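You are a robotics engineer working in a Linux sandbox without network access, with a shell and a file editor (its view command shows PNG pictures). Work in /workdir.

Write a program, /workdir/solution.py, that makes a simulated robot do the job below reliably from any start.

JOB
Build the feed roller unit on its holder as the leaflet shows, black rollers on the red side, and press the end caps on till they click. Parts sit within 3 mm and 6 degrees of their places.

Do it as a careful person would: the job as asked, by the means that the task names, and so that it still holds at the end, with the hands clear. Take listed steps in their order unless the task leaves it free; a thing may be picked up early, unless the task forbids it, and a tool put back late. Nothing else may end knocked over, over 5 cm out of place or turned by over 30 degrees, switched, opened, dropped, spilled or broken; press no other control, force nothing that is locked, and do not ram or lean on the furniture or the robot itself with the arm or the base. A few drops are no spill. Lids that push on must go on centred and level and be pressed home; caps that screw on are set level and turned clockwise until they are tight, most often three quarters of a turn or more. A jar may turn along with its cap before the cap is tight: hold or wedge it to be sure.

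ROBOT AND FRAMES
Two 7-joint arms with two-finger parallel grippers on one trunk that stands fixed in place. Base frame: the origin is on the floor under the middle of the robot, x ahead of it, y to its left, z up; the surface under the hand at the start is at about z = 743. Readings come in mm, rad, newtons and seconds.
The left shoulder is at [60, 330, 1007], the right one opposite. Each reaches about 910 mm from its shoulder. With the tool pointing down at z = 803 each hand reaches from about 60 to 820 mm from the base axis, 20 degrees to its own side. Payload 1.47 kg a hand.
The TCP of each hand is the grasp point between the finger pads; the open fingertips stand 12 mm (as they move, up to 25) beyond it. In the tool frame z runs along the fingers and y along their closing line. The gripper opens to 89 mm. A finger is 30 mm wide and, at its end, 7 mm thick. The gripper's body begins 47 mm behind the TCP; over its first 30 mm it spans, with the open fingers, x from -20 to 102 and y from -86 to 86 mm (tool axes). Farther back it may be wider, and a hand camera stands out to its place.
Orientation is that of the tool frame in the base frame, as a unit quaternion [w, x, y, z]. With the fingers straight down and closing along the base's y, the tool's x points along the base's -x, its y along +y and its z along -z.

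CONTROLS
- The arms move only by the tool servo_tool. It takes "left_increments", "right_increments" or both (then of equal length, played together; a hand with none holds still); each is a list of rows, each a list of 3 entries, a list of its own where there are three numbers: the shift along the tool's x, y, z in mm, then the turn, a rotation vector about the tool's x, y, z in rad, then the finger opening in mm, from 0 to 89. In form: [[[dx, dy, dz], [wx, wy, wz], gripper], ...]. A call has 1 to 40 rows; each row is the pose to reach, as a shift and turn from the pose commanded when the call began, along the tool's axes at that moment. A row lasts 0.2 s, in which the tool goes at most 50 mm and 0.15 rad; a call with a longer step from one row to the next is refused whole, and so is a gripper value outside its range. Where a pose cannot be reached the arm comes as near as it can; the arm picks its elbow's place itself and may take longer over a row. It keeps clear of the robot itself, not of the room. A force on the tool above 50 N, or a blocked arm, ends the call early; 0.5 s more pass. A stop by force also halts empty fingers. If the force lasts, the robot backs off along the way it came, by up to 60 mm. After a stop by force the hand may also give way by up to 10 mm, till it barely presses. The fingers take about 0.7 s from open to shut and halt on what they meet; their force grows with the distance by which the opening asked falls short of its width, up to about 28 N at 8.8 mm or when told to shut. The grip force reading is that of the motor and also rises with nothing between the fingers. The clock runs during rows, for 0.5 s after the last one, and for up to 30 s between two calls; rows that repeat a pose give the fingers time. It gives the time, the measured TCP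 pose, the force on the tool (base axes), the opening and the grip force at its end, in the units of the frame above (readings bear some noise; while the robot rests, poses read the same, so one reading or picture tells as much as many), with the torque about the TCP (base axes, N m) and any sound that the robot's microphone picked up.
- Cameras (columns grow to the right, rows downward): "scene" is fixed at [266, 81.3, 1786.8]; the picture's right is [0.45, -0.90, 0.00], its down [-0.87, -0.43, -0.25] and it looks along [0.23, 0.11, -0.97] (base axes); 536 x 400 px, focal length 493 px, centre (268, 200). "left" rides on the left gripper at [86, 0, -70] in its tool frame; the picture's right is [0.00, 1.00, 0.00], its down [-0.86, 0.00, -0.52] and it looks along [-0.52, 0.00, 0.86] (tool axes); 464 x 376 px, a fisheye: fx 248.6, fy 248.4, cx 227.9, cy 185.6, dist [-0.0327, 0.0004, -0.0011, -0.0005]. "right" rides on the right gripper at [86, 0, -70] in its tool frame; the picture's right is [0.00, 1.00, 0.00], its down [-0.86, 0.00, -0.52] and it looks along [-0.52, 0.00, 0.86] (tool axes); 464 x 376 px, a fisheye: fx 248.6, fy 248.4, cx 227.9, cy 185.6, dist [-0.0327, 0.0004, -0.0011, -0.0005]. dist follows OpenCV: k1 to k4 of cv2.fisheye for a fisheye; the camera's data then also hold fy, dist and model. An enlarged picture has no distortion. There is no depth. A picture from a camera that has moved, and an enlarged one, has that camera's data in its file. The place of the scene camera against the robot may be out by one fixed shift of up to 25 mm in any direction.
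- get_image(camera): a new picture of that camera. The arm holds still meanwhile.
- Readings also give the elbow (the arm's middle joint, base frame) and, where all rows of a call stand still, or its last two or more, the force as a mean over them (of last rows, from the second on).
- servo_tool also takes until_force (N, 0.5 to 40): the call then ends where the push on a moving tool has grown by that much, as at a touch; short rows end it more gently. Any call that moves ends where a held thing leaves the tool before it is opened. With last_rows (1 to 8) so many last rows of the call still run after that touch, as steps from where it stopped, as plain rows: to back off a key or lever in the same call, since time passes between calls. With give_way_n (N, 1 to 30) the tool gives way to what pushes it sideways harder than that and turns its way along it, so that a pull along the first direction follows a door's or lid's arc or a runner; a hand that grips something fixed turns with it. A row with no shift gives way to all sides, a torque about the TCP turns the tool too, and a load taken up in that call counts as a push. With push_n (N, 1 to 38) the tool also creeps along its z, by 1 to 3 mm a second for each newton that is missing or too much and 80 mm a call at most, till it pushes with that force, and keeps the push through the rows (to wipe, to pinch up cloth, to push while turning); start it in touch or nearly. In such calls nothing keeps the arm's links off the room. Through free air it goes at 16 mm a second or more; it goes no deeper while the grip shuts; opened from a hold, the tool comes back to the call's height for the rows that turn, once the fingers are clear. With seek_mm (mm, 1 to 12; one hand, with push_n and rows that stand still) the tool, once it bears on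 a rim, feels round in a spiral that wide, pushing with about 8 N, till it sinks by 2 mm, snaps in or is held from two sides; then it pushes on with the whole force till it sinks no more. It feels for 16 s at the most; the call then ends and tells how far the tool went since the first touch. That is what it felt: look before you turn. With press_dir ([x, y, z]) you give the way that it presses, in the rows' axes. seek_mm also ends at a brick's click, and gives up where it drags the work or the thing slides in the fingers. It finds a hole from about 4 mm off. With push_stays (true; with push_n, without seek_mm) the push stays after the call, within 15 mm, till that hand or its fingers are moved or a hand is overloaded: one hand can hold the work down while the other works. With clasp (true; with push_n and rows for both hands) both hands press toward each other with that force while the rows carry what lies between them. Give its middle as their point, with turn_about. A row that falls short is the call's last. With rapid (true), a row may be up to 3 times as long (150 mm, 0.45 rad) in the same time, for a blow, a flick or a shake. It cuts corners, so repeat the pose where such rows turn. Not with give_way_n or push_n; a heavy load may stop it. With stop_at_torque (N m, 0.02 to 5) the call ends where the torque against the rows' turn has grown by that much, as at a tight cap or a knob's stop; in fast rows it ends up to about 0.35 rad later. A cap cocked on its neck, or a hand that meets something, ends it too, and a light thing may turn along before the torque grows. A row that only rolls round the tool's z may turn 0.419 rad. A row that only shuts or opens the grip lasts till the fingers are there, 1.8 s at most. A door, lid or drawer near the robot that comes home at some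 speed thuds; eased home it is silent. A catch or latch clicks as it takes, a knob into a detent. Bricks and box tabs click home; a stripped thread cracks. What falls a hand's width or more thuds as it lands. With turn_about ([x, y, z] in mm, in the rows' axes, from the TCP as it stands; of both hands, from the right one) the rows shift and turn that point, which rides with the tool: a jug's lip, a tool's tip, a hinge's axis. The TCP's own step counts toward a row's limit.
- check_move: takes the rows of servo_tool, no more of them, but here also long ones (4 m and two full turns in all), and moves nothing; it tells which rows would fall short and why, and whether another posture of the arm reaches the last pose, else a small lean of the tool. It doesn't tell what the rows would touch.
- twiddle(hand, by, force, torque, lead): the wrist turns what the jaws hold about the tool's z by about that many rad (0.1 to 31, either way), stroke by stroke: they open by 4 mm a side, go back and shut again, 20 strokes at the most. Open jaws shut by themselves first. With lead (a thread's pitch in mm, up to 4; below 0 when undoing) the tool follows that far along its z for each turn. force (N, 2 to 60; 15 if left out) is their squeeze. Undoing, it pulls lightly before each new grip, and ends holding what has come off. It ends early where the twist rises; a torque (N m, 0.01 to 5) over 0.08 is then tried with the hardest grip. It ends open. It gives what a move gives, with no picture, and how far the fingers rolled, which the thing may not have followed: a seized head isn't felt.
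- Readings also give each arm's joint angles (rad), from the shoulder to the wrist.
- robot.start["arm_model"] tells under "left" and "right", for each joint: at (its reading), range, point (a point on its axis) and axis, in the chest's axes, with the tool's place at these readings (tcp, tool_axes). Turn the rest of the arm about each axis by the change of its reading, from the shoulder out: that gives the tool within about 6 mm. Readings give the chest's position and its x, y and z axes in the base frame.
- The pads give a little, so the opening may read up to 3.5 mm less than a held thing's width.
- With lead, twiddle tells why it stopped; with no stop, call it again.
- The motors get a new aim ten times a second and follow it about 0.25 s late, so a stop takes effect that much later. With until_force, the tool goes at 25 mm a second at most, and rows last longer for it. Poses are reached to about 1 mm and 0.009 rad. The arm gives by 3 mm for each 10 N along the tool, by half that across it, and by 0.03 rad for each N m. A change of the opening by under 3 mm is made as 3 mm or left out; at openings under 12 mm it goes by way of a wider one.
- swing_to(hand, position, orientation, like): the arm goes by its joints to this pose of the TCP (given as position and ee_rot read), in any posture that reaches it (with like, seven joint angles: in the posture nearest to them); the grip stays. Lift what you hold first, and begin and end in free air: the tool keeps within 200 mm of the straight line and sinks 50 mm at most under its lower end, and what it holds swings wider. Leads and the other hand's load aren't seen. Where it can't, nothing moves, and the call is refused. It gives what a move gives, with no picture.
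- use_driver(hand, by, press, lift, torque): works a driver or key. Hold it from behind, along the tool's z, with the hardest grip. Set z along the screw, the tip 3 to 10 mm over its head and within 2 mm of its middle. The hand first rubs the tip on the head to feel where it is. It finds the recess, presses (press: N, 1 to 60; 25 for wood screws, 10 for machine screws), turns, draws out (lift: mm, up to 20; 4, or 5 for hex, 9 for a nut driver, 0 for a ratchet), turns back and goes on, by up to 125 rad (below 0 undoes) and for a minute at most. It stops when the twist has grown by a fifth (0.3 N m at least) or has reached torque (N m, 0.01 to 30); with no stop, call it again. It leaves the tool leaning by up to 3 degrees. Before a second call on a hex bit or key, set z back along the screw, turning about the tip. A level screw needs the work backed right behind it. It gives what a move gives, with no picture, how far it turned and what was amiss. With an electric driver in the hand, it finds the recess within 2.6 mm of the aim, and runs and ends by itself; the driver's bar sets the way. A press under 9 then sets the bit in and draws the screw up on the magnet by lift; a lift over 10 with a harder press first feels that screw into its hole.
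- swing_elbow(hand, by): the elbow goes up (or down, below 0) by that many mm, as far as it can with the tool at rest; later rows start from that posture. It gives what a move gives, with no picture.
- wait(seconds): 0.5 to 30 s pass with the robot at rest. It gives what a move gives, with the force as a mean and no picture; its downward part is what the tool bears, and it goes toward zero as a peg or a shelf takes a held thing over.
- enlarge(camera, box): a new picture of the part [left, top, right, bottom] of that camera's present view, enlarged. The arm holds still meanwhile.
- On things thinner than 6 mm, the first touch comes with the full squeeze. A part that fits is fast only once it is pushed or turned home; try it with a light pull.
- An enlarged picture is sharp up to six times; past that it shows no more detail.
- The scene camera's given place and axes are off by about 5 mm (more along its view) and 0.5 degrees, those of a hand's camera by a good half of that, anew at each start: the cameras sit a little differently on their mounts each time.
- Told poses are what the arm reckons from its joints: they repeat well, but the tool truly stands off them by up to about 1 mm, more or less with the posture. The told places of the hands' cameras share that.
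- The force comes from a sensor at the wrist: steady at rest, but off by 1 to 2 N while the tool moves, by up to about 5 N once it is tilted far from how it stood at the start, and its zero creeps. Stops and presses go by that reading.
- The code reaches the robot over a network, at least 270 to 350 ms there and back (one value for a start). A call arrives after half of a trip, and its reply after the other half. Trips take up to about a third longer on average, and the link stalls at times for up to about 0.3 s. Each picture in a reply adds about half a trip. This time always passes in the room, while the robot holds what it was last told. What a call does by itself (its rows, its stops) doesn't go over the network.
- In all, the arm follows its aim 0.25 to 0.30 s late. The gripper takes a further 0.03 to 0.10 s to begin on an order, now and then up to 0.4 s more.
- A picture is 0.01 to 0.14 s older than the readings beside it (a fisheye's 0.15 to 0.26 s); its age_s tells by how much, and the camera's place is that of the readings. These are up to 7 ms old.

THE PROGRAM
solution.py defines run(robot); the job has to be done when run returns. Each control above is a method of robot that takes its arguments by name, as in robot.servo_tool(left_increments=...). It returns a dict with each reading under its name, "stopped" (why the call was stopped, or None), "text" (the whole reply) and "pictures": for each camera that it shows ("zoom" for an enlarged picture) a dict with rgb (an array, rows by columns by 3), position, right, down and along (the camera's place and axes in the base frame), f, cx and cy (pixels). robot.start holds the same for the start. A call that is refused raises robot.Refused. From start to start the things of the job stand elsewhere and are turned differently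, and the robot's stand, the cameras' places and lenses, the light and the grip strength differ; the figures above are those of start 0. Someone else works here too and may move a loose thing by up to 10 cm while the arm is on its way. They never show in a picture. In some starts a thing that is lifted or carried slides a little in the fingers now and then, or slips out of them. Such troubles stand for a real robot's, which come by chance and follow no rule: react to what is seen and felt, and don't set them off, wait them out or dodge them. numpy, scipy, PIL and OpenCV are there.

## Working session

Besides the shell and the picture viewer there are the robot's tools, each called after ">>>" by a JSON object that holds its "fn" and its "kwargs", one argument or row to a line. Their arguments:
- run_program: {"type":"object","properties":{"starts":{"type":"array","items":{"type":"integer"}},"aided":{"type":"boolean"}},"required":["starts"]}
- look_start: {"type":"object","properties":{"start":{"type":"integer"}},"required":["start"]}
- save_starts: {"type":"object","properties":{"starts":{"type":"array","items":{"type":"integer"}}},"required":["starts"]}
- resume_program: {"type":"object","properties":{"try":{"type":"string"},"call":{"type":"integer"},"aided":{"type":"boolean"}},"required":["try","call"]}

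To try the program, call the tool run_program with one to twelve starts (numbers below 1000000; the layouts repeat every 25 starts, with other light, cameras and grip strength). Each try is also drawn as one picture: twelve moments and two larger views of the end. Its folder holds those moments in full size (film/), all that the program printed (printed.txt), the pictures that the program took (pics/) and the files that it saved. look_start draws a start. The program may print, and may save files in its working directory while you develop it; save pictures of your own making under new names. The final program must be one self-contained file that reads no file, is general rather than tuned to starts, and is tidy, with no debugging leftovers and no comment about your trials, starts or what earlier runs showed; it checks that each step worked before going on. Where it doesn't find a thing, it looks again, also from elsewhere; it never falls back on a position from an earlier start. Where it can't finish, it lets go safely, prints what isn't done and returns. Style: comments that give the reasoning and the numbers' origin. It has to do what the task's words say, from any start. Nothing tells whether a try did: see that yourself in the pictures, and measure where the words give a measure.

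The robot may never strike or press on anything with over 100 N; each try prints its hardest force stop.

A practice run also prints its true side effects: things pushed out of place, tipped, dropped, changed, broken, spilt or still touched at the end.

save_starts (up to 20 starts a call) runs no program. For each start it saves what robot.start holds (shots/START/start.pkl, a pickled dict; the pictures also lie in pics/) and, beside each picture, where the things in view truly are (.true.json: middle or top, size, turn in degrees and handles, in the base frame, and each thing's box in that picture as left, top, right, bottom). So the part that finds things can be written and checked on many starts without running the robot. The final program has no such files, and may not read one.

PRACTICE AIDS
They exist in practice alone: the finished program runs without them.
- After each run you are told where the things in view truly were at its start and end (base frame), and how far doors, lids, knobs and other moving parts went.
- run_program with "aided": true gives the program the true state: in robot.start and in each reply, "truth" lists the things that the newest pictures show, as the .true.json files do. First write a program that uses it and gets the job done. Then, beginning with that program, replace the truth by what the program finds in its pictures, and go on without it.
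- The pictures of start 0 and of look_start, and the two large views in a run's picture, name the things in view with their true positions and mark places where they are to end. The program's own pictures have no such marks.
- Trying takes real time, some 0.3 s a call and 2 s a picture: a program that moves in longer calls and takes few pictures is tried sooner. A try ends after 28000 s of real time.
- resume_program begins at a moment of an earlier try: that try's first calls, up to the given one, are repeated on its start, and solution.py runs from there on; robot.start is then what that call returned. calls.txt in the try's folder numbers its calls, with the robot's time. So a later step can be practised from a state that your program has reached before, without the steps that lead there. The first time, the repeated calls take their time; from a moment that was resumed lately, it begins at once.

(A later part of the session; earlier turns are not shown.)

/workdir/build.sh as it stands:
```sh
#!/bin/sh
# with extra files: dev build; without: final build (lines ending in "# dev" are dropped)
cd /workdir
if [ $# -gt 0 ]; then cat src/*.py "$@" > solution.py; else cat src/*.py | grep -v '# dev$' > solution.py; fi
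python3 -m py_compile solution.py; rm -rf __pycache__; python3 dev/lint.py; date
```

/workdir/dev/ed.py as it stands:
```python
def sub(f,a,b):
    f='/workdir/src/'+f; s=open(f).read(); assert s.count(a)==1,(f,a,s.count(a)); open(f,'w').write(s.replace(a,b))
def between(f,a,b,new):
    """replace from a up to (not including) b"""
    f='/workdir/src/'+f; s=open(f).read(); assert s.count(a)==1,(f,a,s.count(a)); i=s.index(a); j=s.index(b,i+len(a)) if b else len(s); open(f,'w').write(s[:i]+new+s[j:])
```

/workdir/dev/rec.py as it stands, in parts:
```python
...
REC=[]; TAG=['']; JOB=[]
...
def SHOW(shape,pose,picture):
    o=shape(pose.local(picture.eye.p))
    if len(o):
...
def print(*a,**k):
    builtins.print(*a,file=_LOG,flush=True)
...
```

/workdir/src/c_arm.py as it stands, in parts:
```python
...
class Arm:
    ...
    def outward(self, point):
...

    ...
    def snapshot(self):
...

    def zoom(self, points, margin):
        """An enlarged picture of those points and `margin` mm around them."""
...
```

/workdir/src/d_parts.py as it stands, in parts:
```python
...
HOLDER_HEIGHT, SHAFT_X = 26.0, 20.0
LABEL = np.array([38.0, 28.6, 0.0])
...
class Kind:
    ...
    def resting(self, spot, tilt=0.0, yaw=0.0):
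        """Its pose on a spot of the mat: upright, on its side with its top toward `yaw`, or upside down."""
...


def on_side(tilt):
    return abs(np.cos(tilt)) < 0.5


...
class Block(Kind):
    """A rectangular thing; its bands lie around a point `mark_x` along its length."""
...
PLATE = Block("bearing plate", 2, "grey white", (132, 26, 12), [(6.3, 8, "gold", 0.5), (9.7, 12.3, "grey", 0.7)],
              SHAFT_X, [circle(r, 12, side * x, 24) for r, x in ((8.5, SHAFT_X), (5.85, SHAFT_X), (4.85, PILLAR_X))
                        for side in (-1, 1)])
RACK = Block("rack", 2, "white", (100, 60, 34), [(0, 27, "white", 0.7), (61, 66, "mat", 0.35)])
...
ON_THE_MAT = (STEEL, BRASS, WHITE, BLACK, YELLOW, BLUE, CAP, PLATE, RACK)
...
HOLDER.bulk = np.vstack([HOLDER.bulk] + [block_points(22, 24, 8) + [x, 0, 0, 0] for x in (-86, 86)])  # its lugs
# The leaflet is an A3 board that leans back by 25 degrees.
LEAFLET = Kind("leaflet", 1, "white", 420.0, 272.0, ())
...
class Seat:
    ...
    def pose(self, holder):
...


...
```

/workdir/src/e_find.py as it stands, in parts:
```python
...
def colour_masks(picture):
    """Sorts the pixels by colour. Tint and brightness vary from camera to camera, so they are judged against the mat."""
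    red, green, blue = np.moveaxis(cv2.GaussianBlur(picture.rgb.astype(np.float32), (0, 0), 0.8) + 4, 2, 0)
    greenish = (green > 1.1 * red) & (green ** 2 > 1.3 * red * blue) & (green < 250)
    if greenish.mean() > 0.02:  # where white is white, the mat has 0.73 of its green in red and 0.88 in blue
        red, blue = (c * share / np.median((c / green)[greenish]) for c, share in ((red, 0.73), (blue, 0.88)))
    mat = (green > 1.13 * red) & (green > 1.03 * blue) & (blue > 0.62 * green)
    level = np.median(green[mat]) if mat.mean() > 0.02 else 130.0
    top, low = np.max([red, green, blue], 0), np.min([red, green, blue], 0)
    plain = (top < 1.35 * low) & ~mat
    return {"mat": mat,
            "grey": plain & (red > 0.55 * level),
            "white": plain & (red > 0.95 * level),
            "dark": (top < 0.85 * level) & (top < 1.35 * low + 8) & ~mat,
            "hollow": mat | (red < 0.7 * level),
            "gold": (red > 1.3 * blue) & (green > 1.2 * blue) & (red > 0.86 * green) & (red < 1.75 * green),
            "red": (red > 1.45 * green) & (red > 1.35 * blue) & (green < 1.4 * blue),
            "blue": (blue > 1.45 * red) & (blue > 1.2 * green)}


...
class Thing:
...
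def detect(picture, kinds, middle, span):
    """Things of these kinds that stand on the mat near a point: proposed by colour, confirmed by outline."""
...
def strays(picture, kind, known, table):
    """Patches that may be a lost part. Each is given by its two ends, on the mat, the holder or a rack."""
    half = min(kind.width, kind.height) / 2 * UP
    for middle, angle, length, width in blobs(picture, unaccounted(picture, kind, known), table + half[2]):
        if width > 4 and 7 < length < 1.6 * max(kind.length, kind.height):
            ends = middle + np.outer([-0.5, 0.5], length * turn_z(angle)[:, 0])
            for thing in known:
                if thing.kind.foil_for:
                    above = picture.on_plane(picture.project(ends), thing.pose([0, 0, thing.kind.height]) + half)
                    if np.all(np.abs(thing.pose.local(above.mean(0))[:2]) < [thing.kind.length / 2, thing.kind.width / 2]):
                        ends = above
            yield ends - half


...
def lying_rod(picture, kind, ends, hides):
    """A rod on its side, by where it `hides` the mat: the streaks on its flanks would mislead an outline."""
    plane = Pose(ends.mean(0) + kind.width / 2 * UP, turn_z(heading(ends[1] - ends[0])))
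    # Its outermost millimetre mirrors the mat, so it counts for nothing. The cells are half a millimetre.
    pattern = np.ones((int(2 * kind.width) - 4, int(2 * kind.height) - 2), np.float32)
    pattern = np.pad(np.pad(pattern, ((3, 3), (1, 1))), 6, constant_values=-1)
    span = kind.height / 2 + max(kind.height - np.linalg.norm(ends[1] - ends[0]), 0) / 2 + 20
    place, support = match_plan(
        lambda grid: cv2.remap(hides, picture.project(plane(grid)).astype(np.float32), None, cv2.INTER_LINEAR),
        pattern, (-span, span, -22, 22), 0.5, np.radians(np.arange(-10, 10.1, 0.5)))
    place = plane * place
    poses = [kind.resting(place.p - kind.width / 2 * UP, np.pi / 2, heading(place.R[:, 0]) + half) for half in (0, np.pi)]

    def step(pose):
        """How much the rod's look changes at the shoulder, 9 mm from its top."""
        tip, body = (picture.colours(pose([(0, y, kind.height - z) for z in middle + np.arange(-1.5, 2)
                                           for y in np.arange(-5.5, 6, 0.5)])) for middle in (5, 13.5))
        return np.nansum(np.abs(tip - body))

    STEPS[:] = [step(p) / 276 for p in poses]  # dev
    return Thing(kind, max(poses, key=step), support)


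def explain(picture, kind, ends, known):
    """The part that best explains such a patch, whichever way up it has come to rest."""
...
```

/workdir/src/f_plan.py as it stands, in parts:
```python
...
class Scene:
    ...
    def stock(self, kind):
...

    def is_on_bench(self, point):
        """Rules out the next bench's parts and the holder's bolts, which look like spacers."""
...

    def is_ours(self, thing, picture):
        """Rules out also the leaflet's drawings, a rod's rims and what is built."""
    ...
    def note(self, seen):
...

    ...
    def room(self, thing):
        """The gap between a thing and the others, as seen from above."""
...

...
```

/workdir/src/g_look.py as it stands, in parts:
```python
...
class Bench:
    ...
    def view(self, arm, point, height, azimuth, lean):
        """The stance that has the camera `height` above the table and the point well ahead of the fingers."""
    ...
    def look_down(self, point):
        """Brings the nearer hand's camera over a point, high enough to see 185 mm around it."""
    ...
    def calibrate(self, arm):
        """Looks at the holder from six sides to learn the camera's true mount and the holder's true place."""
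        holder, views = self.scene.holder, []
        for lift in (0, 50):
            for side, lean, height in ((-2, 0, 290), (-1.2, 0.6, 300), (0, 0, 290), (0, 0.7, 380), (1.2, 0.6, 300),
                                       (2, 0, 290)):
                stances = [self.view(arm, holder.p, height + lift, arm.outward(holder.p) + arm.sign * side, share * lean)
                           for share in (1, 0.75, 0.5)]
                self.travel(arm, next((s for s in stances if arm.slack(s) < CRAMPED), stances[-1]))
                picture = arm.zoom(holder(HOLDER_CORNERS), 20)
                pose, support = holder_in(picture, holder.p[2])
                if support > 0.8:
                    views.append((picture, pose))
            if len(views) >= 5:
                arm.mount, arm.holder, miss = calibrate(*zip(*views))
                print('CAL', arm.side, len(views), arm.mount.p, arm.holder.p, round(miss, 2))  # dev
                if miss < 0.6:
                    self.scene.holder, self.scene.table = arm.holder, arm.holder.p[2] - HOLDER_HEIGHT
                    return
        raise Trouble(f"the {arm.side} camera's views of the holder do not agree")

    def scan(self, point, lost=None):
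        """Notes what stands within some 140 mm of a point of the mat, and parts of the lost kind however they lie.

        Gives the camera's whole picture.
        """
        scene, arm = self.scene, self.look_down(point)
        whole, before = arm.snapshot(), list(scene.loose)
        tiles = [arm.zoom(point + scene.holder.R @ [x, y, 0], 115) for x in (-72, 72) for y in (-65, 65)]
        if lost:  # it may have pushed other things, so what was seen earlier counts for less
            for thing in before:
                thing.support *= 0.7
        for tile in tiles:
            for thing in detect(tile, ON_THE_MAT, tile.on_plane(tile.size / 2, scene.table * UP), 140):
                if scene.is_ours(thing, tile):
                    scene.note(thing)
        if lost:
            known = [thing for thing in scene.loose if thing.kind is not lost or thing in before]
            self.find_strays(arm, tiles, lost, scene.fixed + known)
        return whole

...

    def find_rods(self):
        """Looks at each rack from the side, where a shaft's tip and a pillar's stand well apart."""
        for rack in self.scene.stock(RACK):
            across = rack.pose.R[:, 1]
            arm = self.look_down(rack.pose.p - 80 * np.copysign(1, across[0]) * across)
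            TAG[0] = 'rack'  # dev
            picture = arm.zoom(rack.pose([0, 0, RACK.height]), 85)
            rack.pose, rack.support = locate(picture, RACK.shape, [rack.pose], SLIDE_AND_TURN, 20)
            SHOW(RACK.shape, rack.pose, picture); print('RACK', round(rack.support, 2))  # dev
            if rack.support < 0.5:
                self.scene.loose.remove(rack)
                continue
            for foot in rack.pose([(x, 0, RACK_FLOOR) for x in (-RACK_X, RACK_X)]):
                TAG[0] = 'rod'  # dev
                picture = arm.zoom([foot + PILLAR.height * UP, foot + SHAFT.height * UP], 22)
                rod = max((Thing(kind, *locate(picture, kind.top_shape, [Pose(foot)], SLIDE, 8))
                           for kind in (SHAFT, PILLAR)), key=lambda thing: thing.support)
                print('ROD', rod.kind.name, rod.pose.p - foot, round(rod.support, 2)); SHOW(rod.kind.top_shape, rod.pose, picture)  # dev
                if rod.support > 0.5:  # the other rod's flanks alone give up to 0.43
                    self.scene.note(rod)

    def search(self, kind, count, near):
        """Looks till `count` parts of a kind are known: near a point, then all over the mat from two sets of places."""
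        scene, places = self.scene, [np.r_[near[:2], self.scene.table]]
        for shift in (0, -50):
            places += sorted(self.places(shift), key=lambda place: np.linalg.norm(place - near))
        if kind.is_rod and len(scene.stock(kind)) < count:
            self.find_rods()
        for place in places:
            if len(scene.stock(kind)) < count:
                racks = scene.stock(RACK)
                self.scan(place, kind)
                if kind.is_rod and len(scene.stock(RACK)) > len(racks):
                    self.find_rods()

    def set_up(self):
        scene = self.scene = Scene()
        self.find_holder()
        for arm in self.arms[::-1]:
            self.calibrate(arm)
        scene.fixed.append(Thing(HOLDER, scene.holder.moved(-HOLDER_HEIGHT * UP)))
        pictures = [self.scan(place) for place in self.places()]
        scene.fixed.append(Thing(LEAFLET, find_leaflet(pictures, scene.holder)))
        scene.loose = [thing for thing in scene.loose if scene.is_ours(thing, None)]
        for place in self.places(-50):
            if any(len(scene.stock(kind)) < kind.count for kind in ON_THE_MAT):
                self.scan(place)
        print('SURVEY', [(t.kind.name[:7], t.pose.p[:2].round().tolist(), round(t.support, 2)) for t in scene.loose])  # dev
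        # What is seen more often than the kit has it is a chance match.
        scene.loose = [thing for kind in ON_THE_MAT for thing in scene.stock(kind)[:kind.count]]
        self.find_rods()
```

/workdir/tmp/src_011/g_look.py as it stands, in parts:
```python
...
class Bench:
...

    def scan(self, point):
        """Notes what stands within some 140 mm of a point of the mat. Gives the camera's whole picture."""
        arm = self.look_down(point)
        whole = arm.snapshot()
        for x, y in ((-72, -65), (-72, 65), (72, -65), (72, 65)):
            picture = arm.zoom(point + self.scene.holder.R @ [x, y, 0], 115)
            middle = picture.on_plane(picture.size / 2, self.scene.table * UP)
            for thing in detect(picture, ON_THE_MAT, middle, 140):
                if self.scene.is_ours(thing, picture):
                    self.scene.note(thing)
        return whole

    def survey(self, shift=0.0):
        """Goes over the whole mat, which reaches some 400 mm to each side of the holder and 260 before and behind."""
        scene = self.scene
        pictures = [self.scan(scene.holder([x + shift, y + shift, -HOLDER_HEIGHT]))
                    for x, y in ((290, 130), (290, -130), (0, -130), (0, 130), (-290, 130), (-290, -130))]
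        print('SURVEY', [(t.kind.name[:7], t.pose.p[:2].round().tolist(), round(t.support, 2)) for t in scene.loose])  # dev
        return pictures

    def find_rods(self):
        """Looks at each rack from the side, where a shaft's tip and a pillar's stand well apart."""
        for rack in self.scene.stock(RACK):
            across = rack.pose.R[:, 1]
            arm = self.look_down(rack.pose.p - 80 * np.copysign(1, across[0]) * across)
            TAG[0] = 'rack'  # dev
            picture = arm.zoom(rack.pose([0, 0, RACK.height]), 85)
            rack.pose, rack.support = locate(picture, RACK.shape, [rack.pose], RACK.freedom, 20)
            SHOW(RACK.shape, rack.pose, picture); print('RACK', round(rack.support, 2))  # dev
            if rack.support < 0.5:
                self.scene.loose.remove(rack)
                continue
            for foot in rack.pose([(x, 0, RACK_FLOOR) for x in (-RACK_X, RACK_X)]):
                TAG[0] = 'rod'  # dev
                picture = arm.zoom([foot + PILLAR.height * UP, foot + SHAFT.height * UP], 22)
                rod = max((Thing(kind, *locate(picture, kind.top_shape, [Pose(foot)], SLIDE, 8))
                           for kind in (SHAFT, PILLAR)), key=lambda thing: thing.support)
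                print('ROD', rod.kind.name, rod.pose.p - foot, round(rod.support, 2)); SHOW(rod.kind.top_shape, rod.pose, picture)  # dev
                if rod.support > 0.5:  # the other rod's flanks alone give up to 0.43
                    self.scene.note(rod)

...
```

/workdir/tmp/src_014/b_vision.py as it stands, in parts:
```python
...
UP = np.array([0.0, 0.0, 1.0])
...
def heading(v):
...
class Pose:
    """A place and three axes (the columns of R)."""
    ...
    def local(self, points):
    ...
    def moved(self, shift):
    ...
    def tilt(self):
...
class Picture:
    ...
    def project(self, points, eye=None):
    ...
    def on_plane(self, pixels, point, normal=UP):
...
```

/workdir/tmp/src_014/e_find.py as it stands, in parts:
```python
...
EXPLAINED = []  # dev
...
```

```bash
cd /workdir && cp -r src tmp/src_016 && cat > dev/e1.py <<'E'
from ed import *
sub('e_find.py','''    """Sorts the pixels by colour. Tint and brightness vary from camera to camera, so they are judged against the mat."""''',
'''    """Sorts the pixels by colour. Tint and brightness vary among cameras, so they are judged against the mat."""''')
sub('e_find.py','''            for thing in known:
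                if thing.kind.foil_for:
                    above = picture.on_plane(picture.project(ends), thing.pose([0, 0, thing.kind.height]) + half)
                    if np.all(np.abs(thing.pose.local(above.mean(0))[:2]) < [thing.kind.length / 2, thing.kind.width / 2]):
                        ends = above
''','''            for base in (thing for thing in known if thing.kind.foil_for):
                above = picture.on_plane(picture.project(ends), base.pose([0, 0, base.kind.height]) + half)
                if np.all(2 * np.abs(base.pose.local(above.mean(0))[:2]) < [base.kind.length, base.kind.width]):
                    ends = above
''')
sub('e_find.py','''    place = plane * place
    poses = [kind.resting(place.p - kind.width / 2 * UP, np.pi / 2, heading(place.R[:, 0]) + half) for half in (0, np.pi)]
''','''    place = plane * place.moved(-kind.width / 2 * UP)
    poses = [kind.resting(place.p, np.pi / 2, heading(place.R[:, 0]) + half) for half in (0, np.pi)]
''')
sub('g_look.py','''                stances = [self.view(arm, holder.p, height + lift, arm.outward(holder.p) + arm.sign * side, share * lean)
                           for share in (1, 0.75, 0.5)]
''','''                azimuth = arm.outward(holder.p) + arm.sign * side
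                stances = [self.view(arm, holder.p, height + lift, azimuth, share * lean) for share in (1, 0.75, 0.5)]
''')
sub('d_parts.py','''# The leaflet is an A3''','''STICKER = Block("red label", 1, "red", (65, 18, 0), ())
STICKER.foil_for = ("white", "gold", "blue")
# The leaflet is an A3''')
between('g_look.py','''    def scan(self, point, lost=None):''','''    def find_rods(self):''','''    def scan(self, point):
        """Notes what stands within some 140 mm of a point of the mat. Gives the arm that looked and its pictures."""
        scene, arm = self.scene, self.look_down(point)
        tiles = [arm.zoom(point + scene.holder.R @ [x, y, 0], 115) for x in (-72, 72) for y in (-65, 65)]
        for tile in tiles:
            for thing in detect(tile, ON_THE_MAT, tile.on_plane(tile.size / 2, scene.table * UP), 140):
                if scene.is_ours(thing, tile):
                    scene.note(thing)
        return arm, tiles

    def examine(self, arm, kind, ends, known, least):
        """Takes a close look at a patch. Gives the part that it is, if that has the least support."""
        size, length = max(kind.length, kind.height), np.linalg.norm(ends[1] - ends[0])
        TAG[0] = 'stray ' + kind.name  # dev
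        picture = arm.zoom(ends, max(size - length, kind.width / 2) + 14)
        thing = explain(picture, kind, ends, known)
        print('STRAY', kind.name, self.scene.holder.local(ends.mean(0)) + 26 * UP, [round(t.support, 2) for t in EXPLAINED]); SHOW(kind.shape, thing.pose, picture); REC[-1].update(ends=ends, known=[(t.kind.name, t.pose.p, t.pose.R) for t in known], support=thing.support)  # dev
        return thing if thing.support > least and self.scene.is_on_bench(thing.middle) else None

    def find_strays(self, point, kind, least):
        """Scans around a point for a lost part, however it lies, by examining each new patch of its colour."""
        scene, before, spots, found = self.scene, list(self.scene.loose), [], []
        for thing in before:  # it may have pushed other things, so what was seen earlier counts for less
            thing.support *= 0.7
        arm, tiles = self.scan(point)
        known = scene.fixed + [thing for thing in scene.loose if thing.kind is not kind or thing in before]
        known.append(Thing(STICKER, scene.holder * Pose(LABEL)))
        patches = [ends for tile in tiles for ends in strays(tile, kind, known, scene.table)]
        # Of the overlapping tiles' views of a patch, the longest is the one that is not cut off.
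        for ends in sorted(patches, key=lambda ends: -np.linalg.norm(ends[1] - ends[0])):
            if scene.is_on_bench(ends.mean(0)) and all(np.linalg.norm(ends.mean(0) - spot) > 10 for spot in spots):
                spots.append(ends.mean(0))
                found += filter(None, [self.examine(arm, kind, ends, known + found, least)])
        for thing in found:
            if kind is PLATE or not thing.stands:
                # Only from right above does a part that is propped up show where it is.
                long_way = thing.pose.R @ ([kind.length, 0, 0] if kind is PLATE else [0, 0, kind.height])
                spot = thing.middle - UP * (kind.width if on_side(thing.pose.tilt()) else kind.height) / 2
                ends = spot + np.outer([-0.5, 0.5], long_way * [1, 1, 0])
                thing = self.examine(self.look_down(spot), kind, ends, known, least)
            if thing:
                scene.loose = [other for other in scene.loose
                               if other in known or np.linalg.norm(other.middle - thing.middle) > kind.width]
                thing.propped = (kind is PLATE or (kind.is_rod and not thing.stands)) and scene.room(thing) < 5
                scene.loose.append(thing)

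    def places(self, shift=0.0):
        """Places for scans of the whole mat: 400 mm to each side of the holder, and 260 before and behind it."""
        return [self.scene.holder([x + shift, y + shift, -HOLDER_HEIGHT])
                for x, y in ((290, 130), (290, -130), (0, -130), (0, 130), (-290, 130), (-290, -130))]

''')
between('g_look.py','''    def search(self, kind, count, near):''','''    def set_up(self):''','''    def search(self, kind, count, near):
        """Looks till `count` parts of a kind are known: near a point, then all over the mat.

        The second round looks from other places and accepts a poorer match, as of a part that lies across another.
        """
        scene, near = self.scene, np.r_[near[:2], self.scene.table]
        if kind.is_rod and len(scene.stock(kind)) < count:
            self.find_rods()
        for shift, least in ((0, 0.3), (-50, 0.2)):
            for place in [near + [shift, 0, 0]] + sorted(self.places(shift), key=lambda p: np.linalg.norm(p - near)):
                if len(scene.stock(kind)) >= count:
                    return
                racks = scene.stock(RACK)
                self.find_strays(place, kind, least)
                if kind.is_rod and len(scene.stock(RACK)) > len(racks):
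                    self.find_rods()

''')
sub('g_look.py','''        pictures = [self.scan(place) for place in self.places()]
''','''        pictures = [arm.snapshot() for arm, _ in map(self.scan, self.places())]
''')
E
cd dev && python3 e1.py && cd .. && ./build.sh dev/rec.py && ./build.sh && grep -h "seated" runs/01[46]*/log.txt | python3 -c "
import sys,re,numpy as np
v=[list(map(float,re.findall(r'-?\d+\.?\d*',l))) for l in sys.stdin]
v=np.array([x for x in v if len(x)==4]); g=v[v[:,3]>0.42]
print(len(v),len(g),np.percentile(g[:,2],[0,1,10,50,90,93,95,99,100]), np.sort(v[:,3])[:20])"
```

```text
long lines [1423, 1475, 1508, 1561, 1664, 1776, 1828, 1844, 1914, 1919, 1936] lines 1936
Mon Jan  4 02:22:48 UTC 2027
long lines [] lines 1870
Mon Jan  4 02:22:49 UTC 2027
219 217 [-3.26   -2.4784 -1.172   0.04    1.556   1.7152  2.074   2.6564  3.71  ] [0.15 0.15 0.46 0.46 0.49 0.52 0.52 0.52 0.52 0.53 0.53 0.54 0.54 0.55
 0.55 0.55 0.55 0.55 0.55 0.55]
```

```bash
cd /workdir && ./build.sh dev/rec.py
```

```text
long lines [1423, 1475, 1508, 1561, 1664, 1776, 1828, 1844, 1914, 1919, 1936] lines 1936
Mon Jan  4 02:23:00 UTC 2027
```

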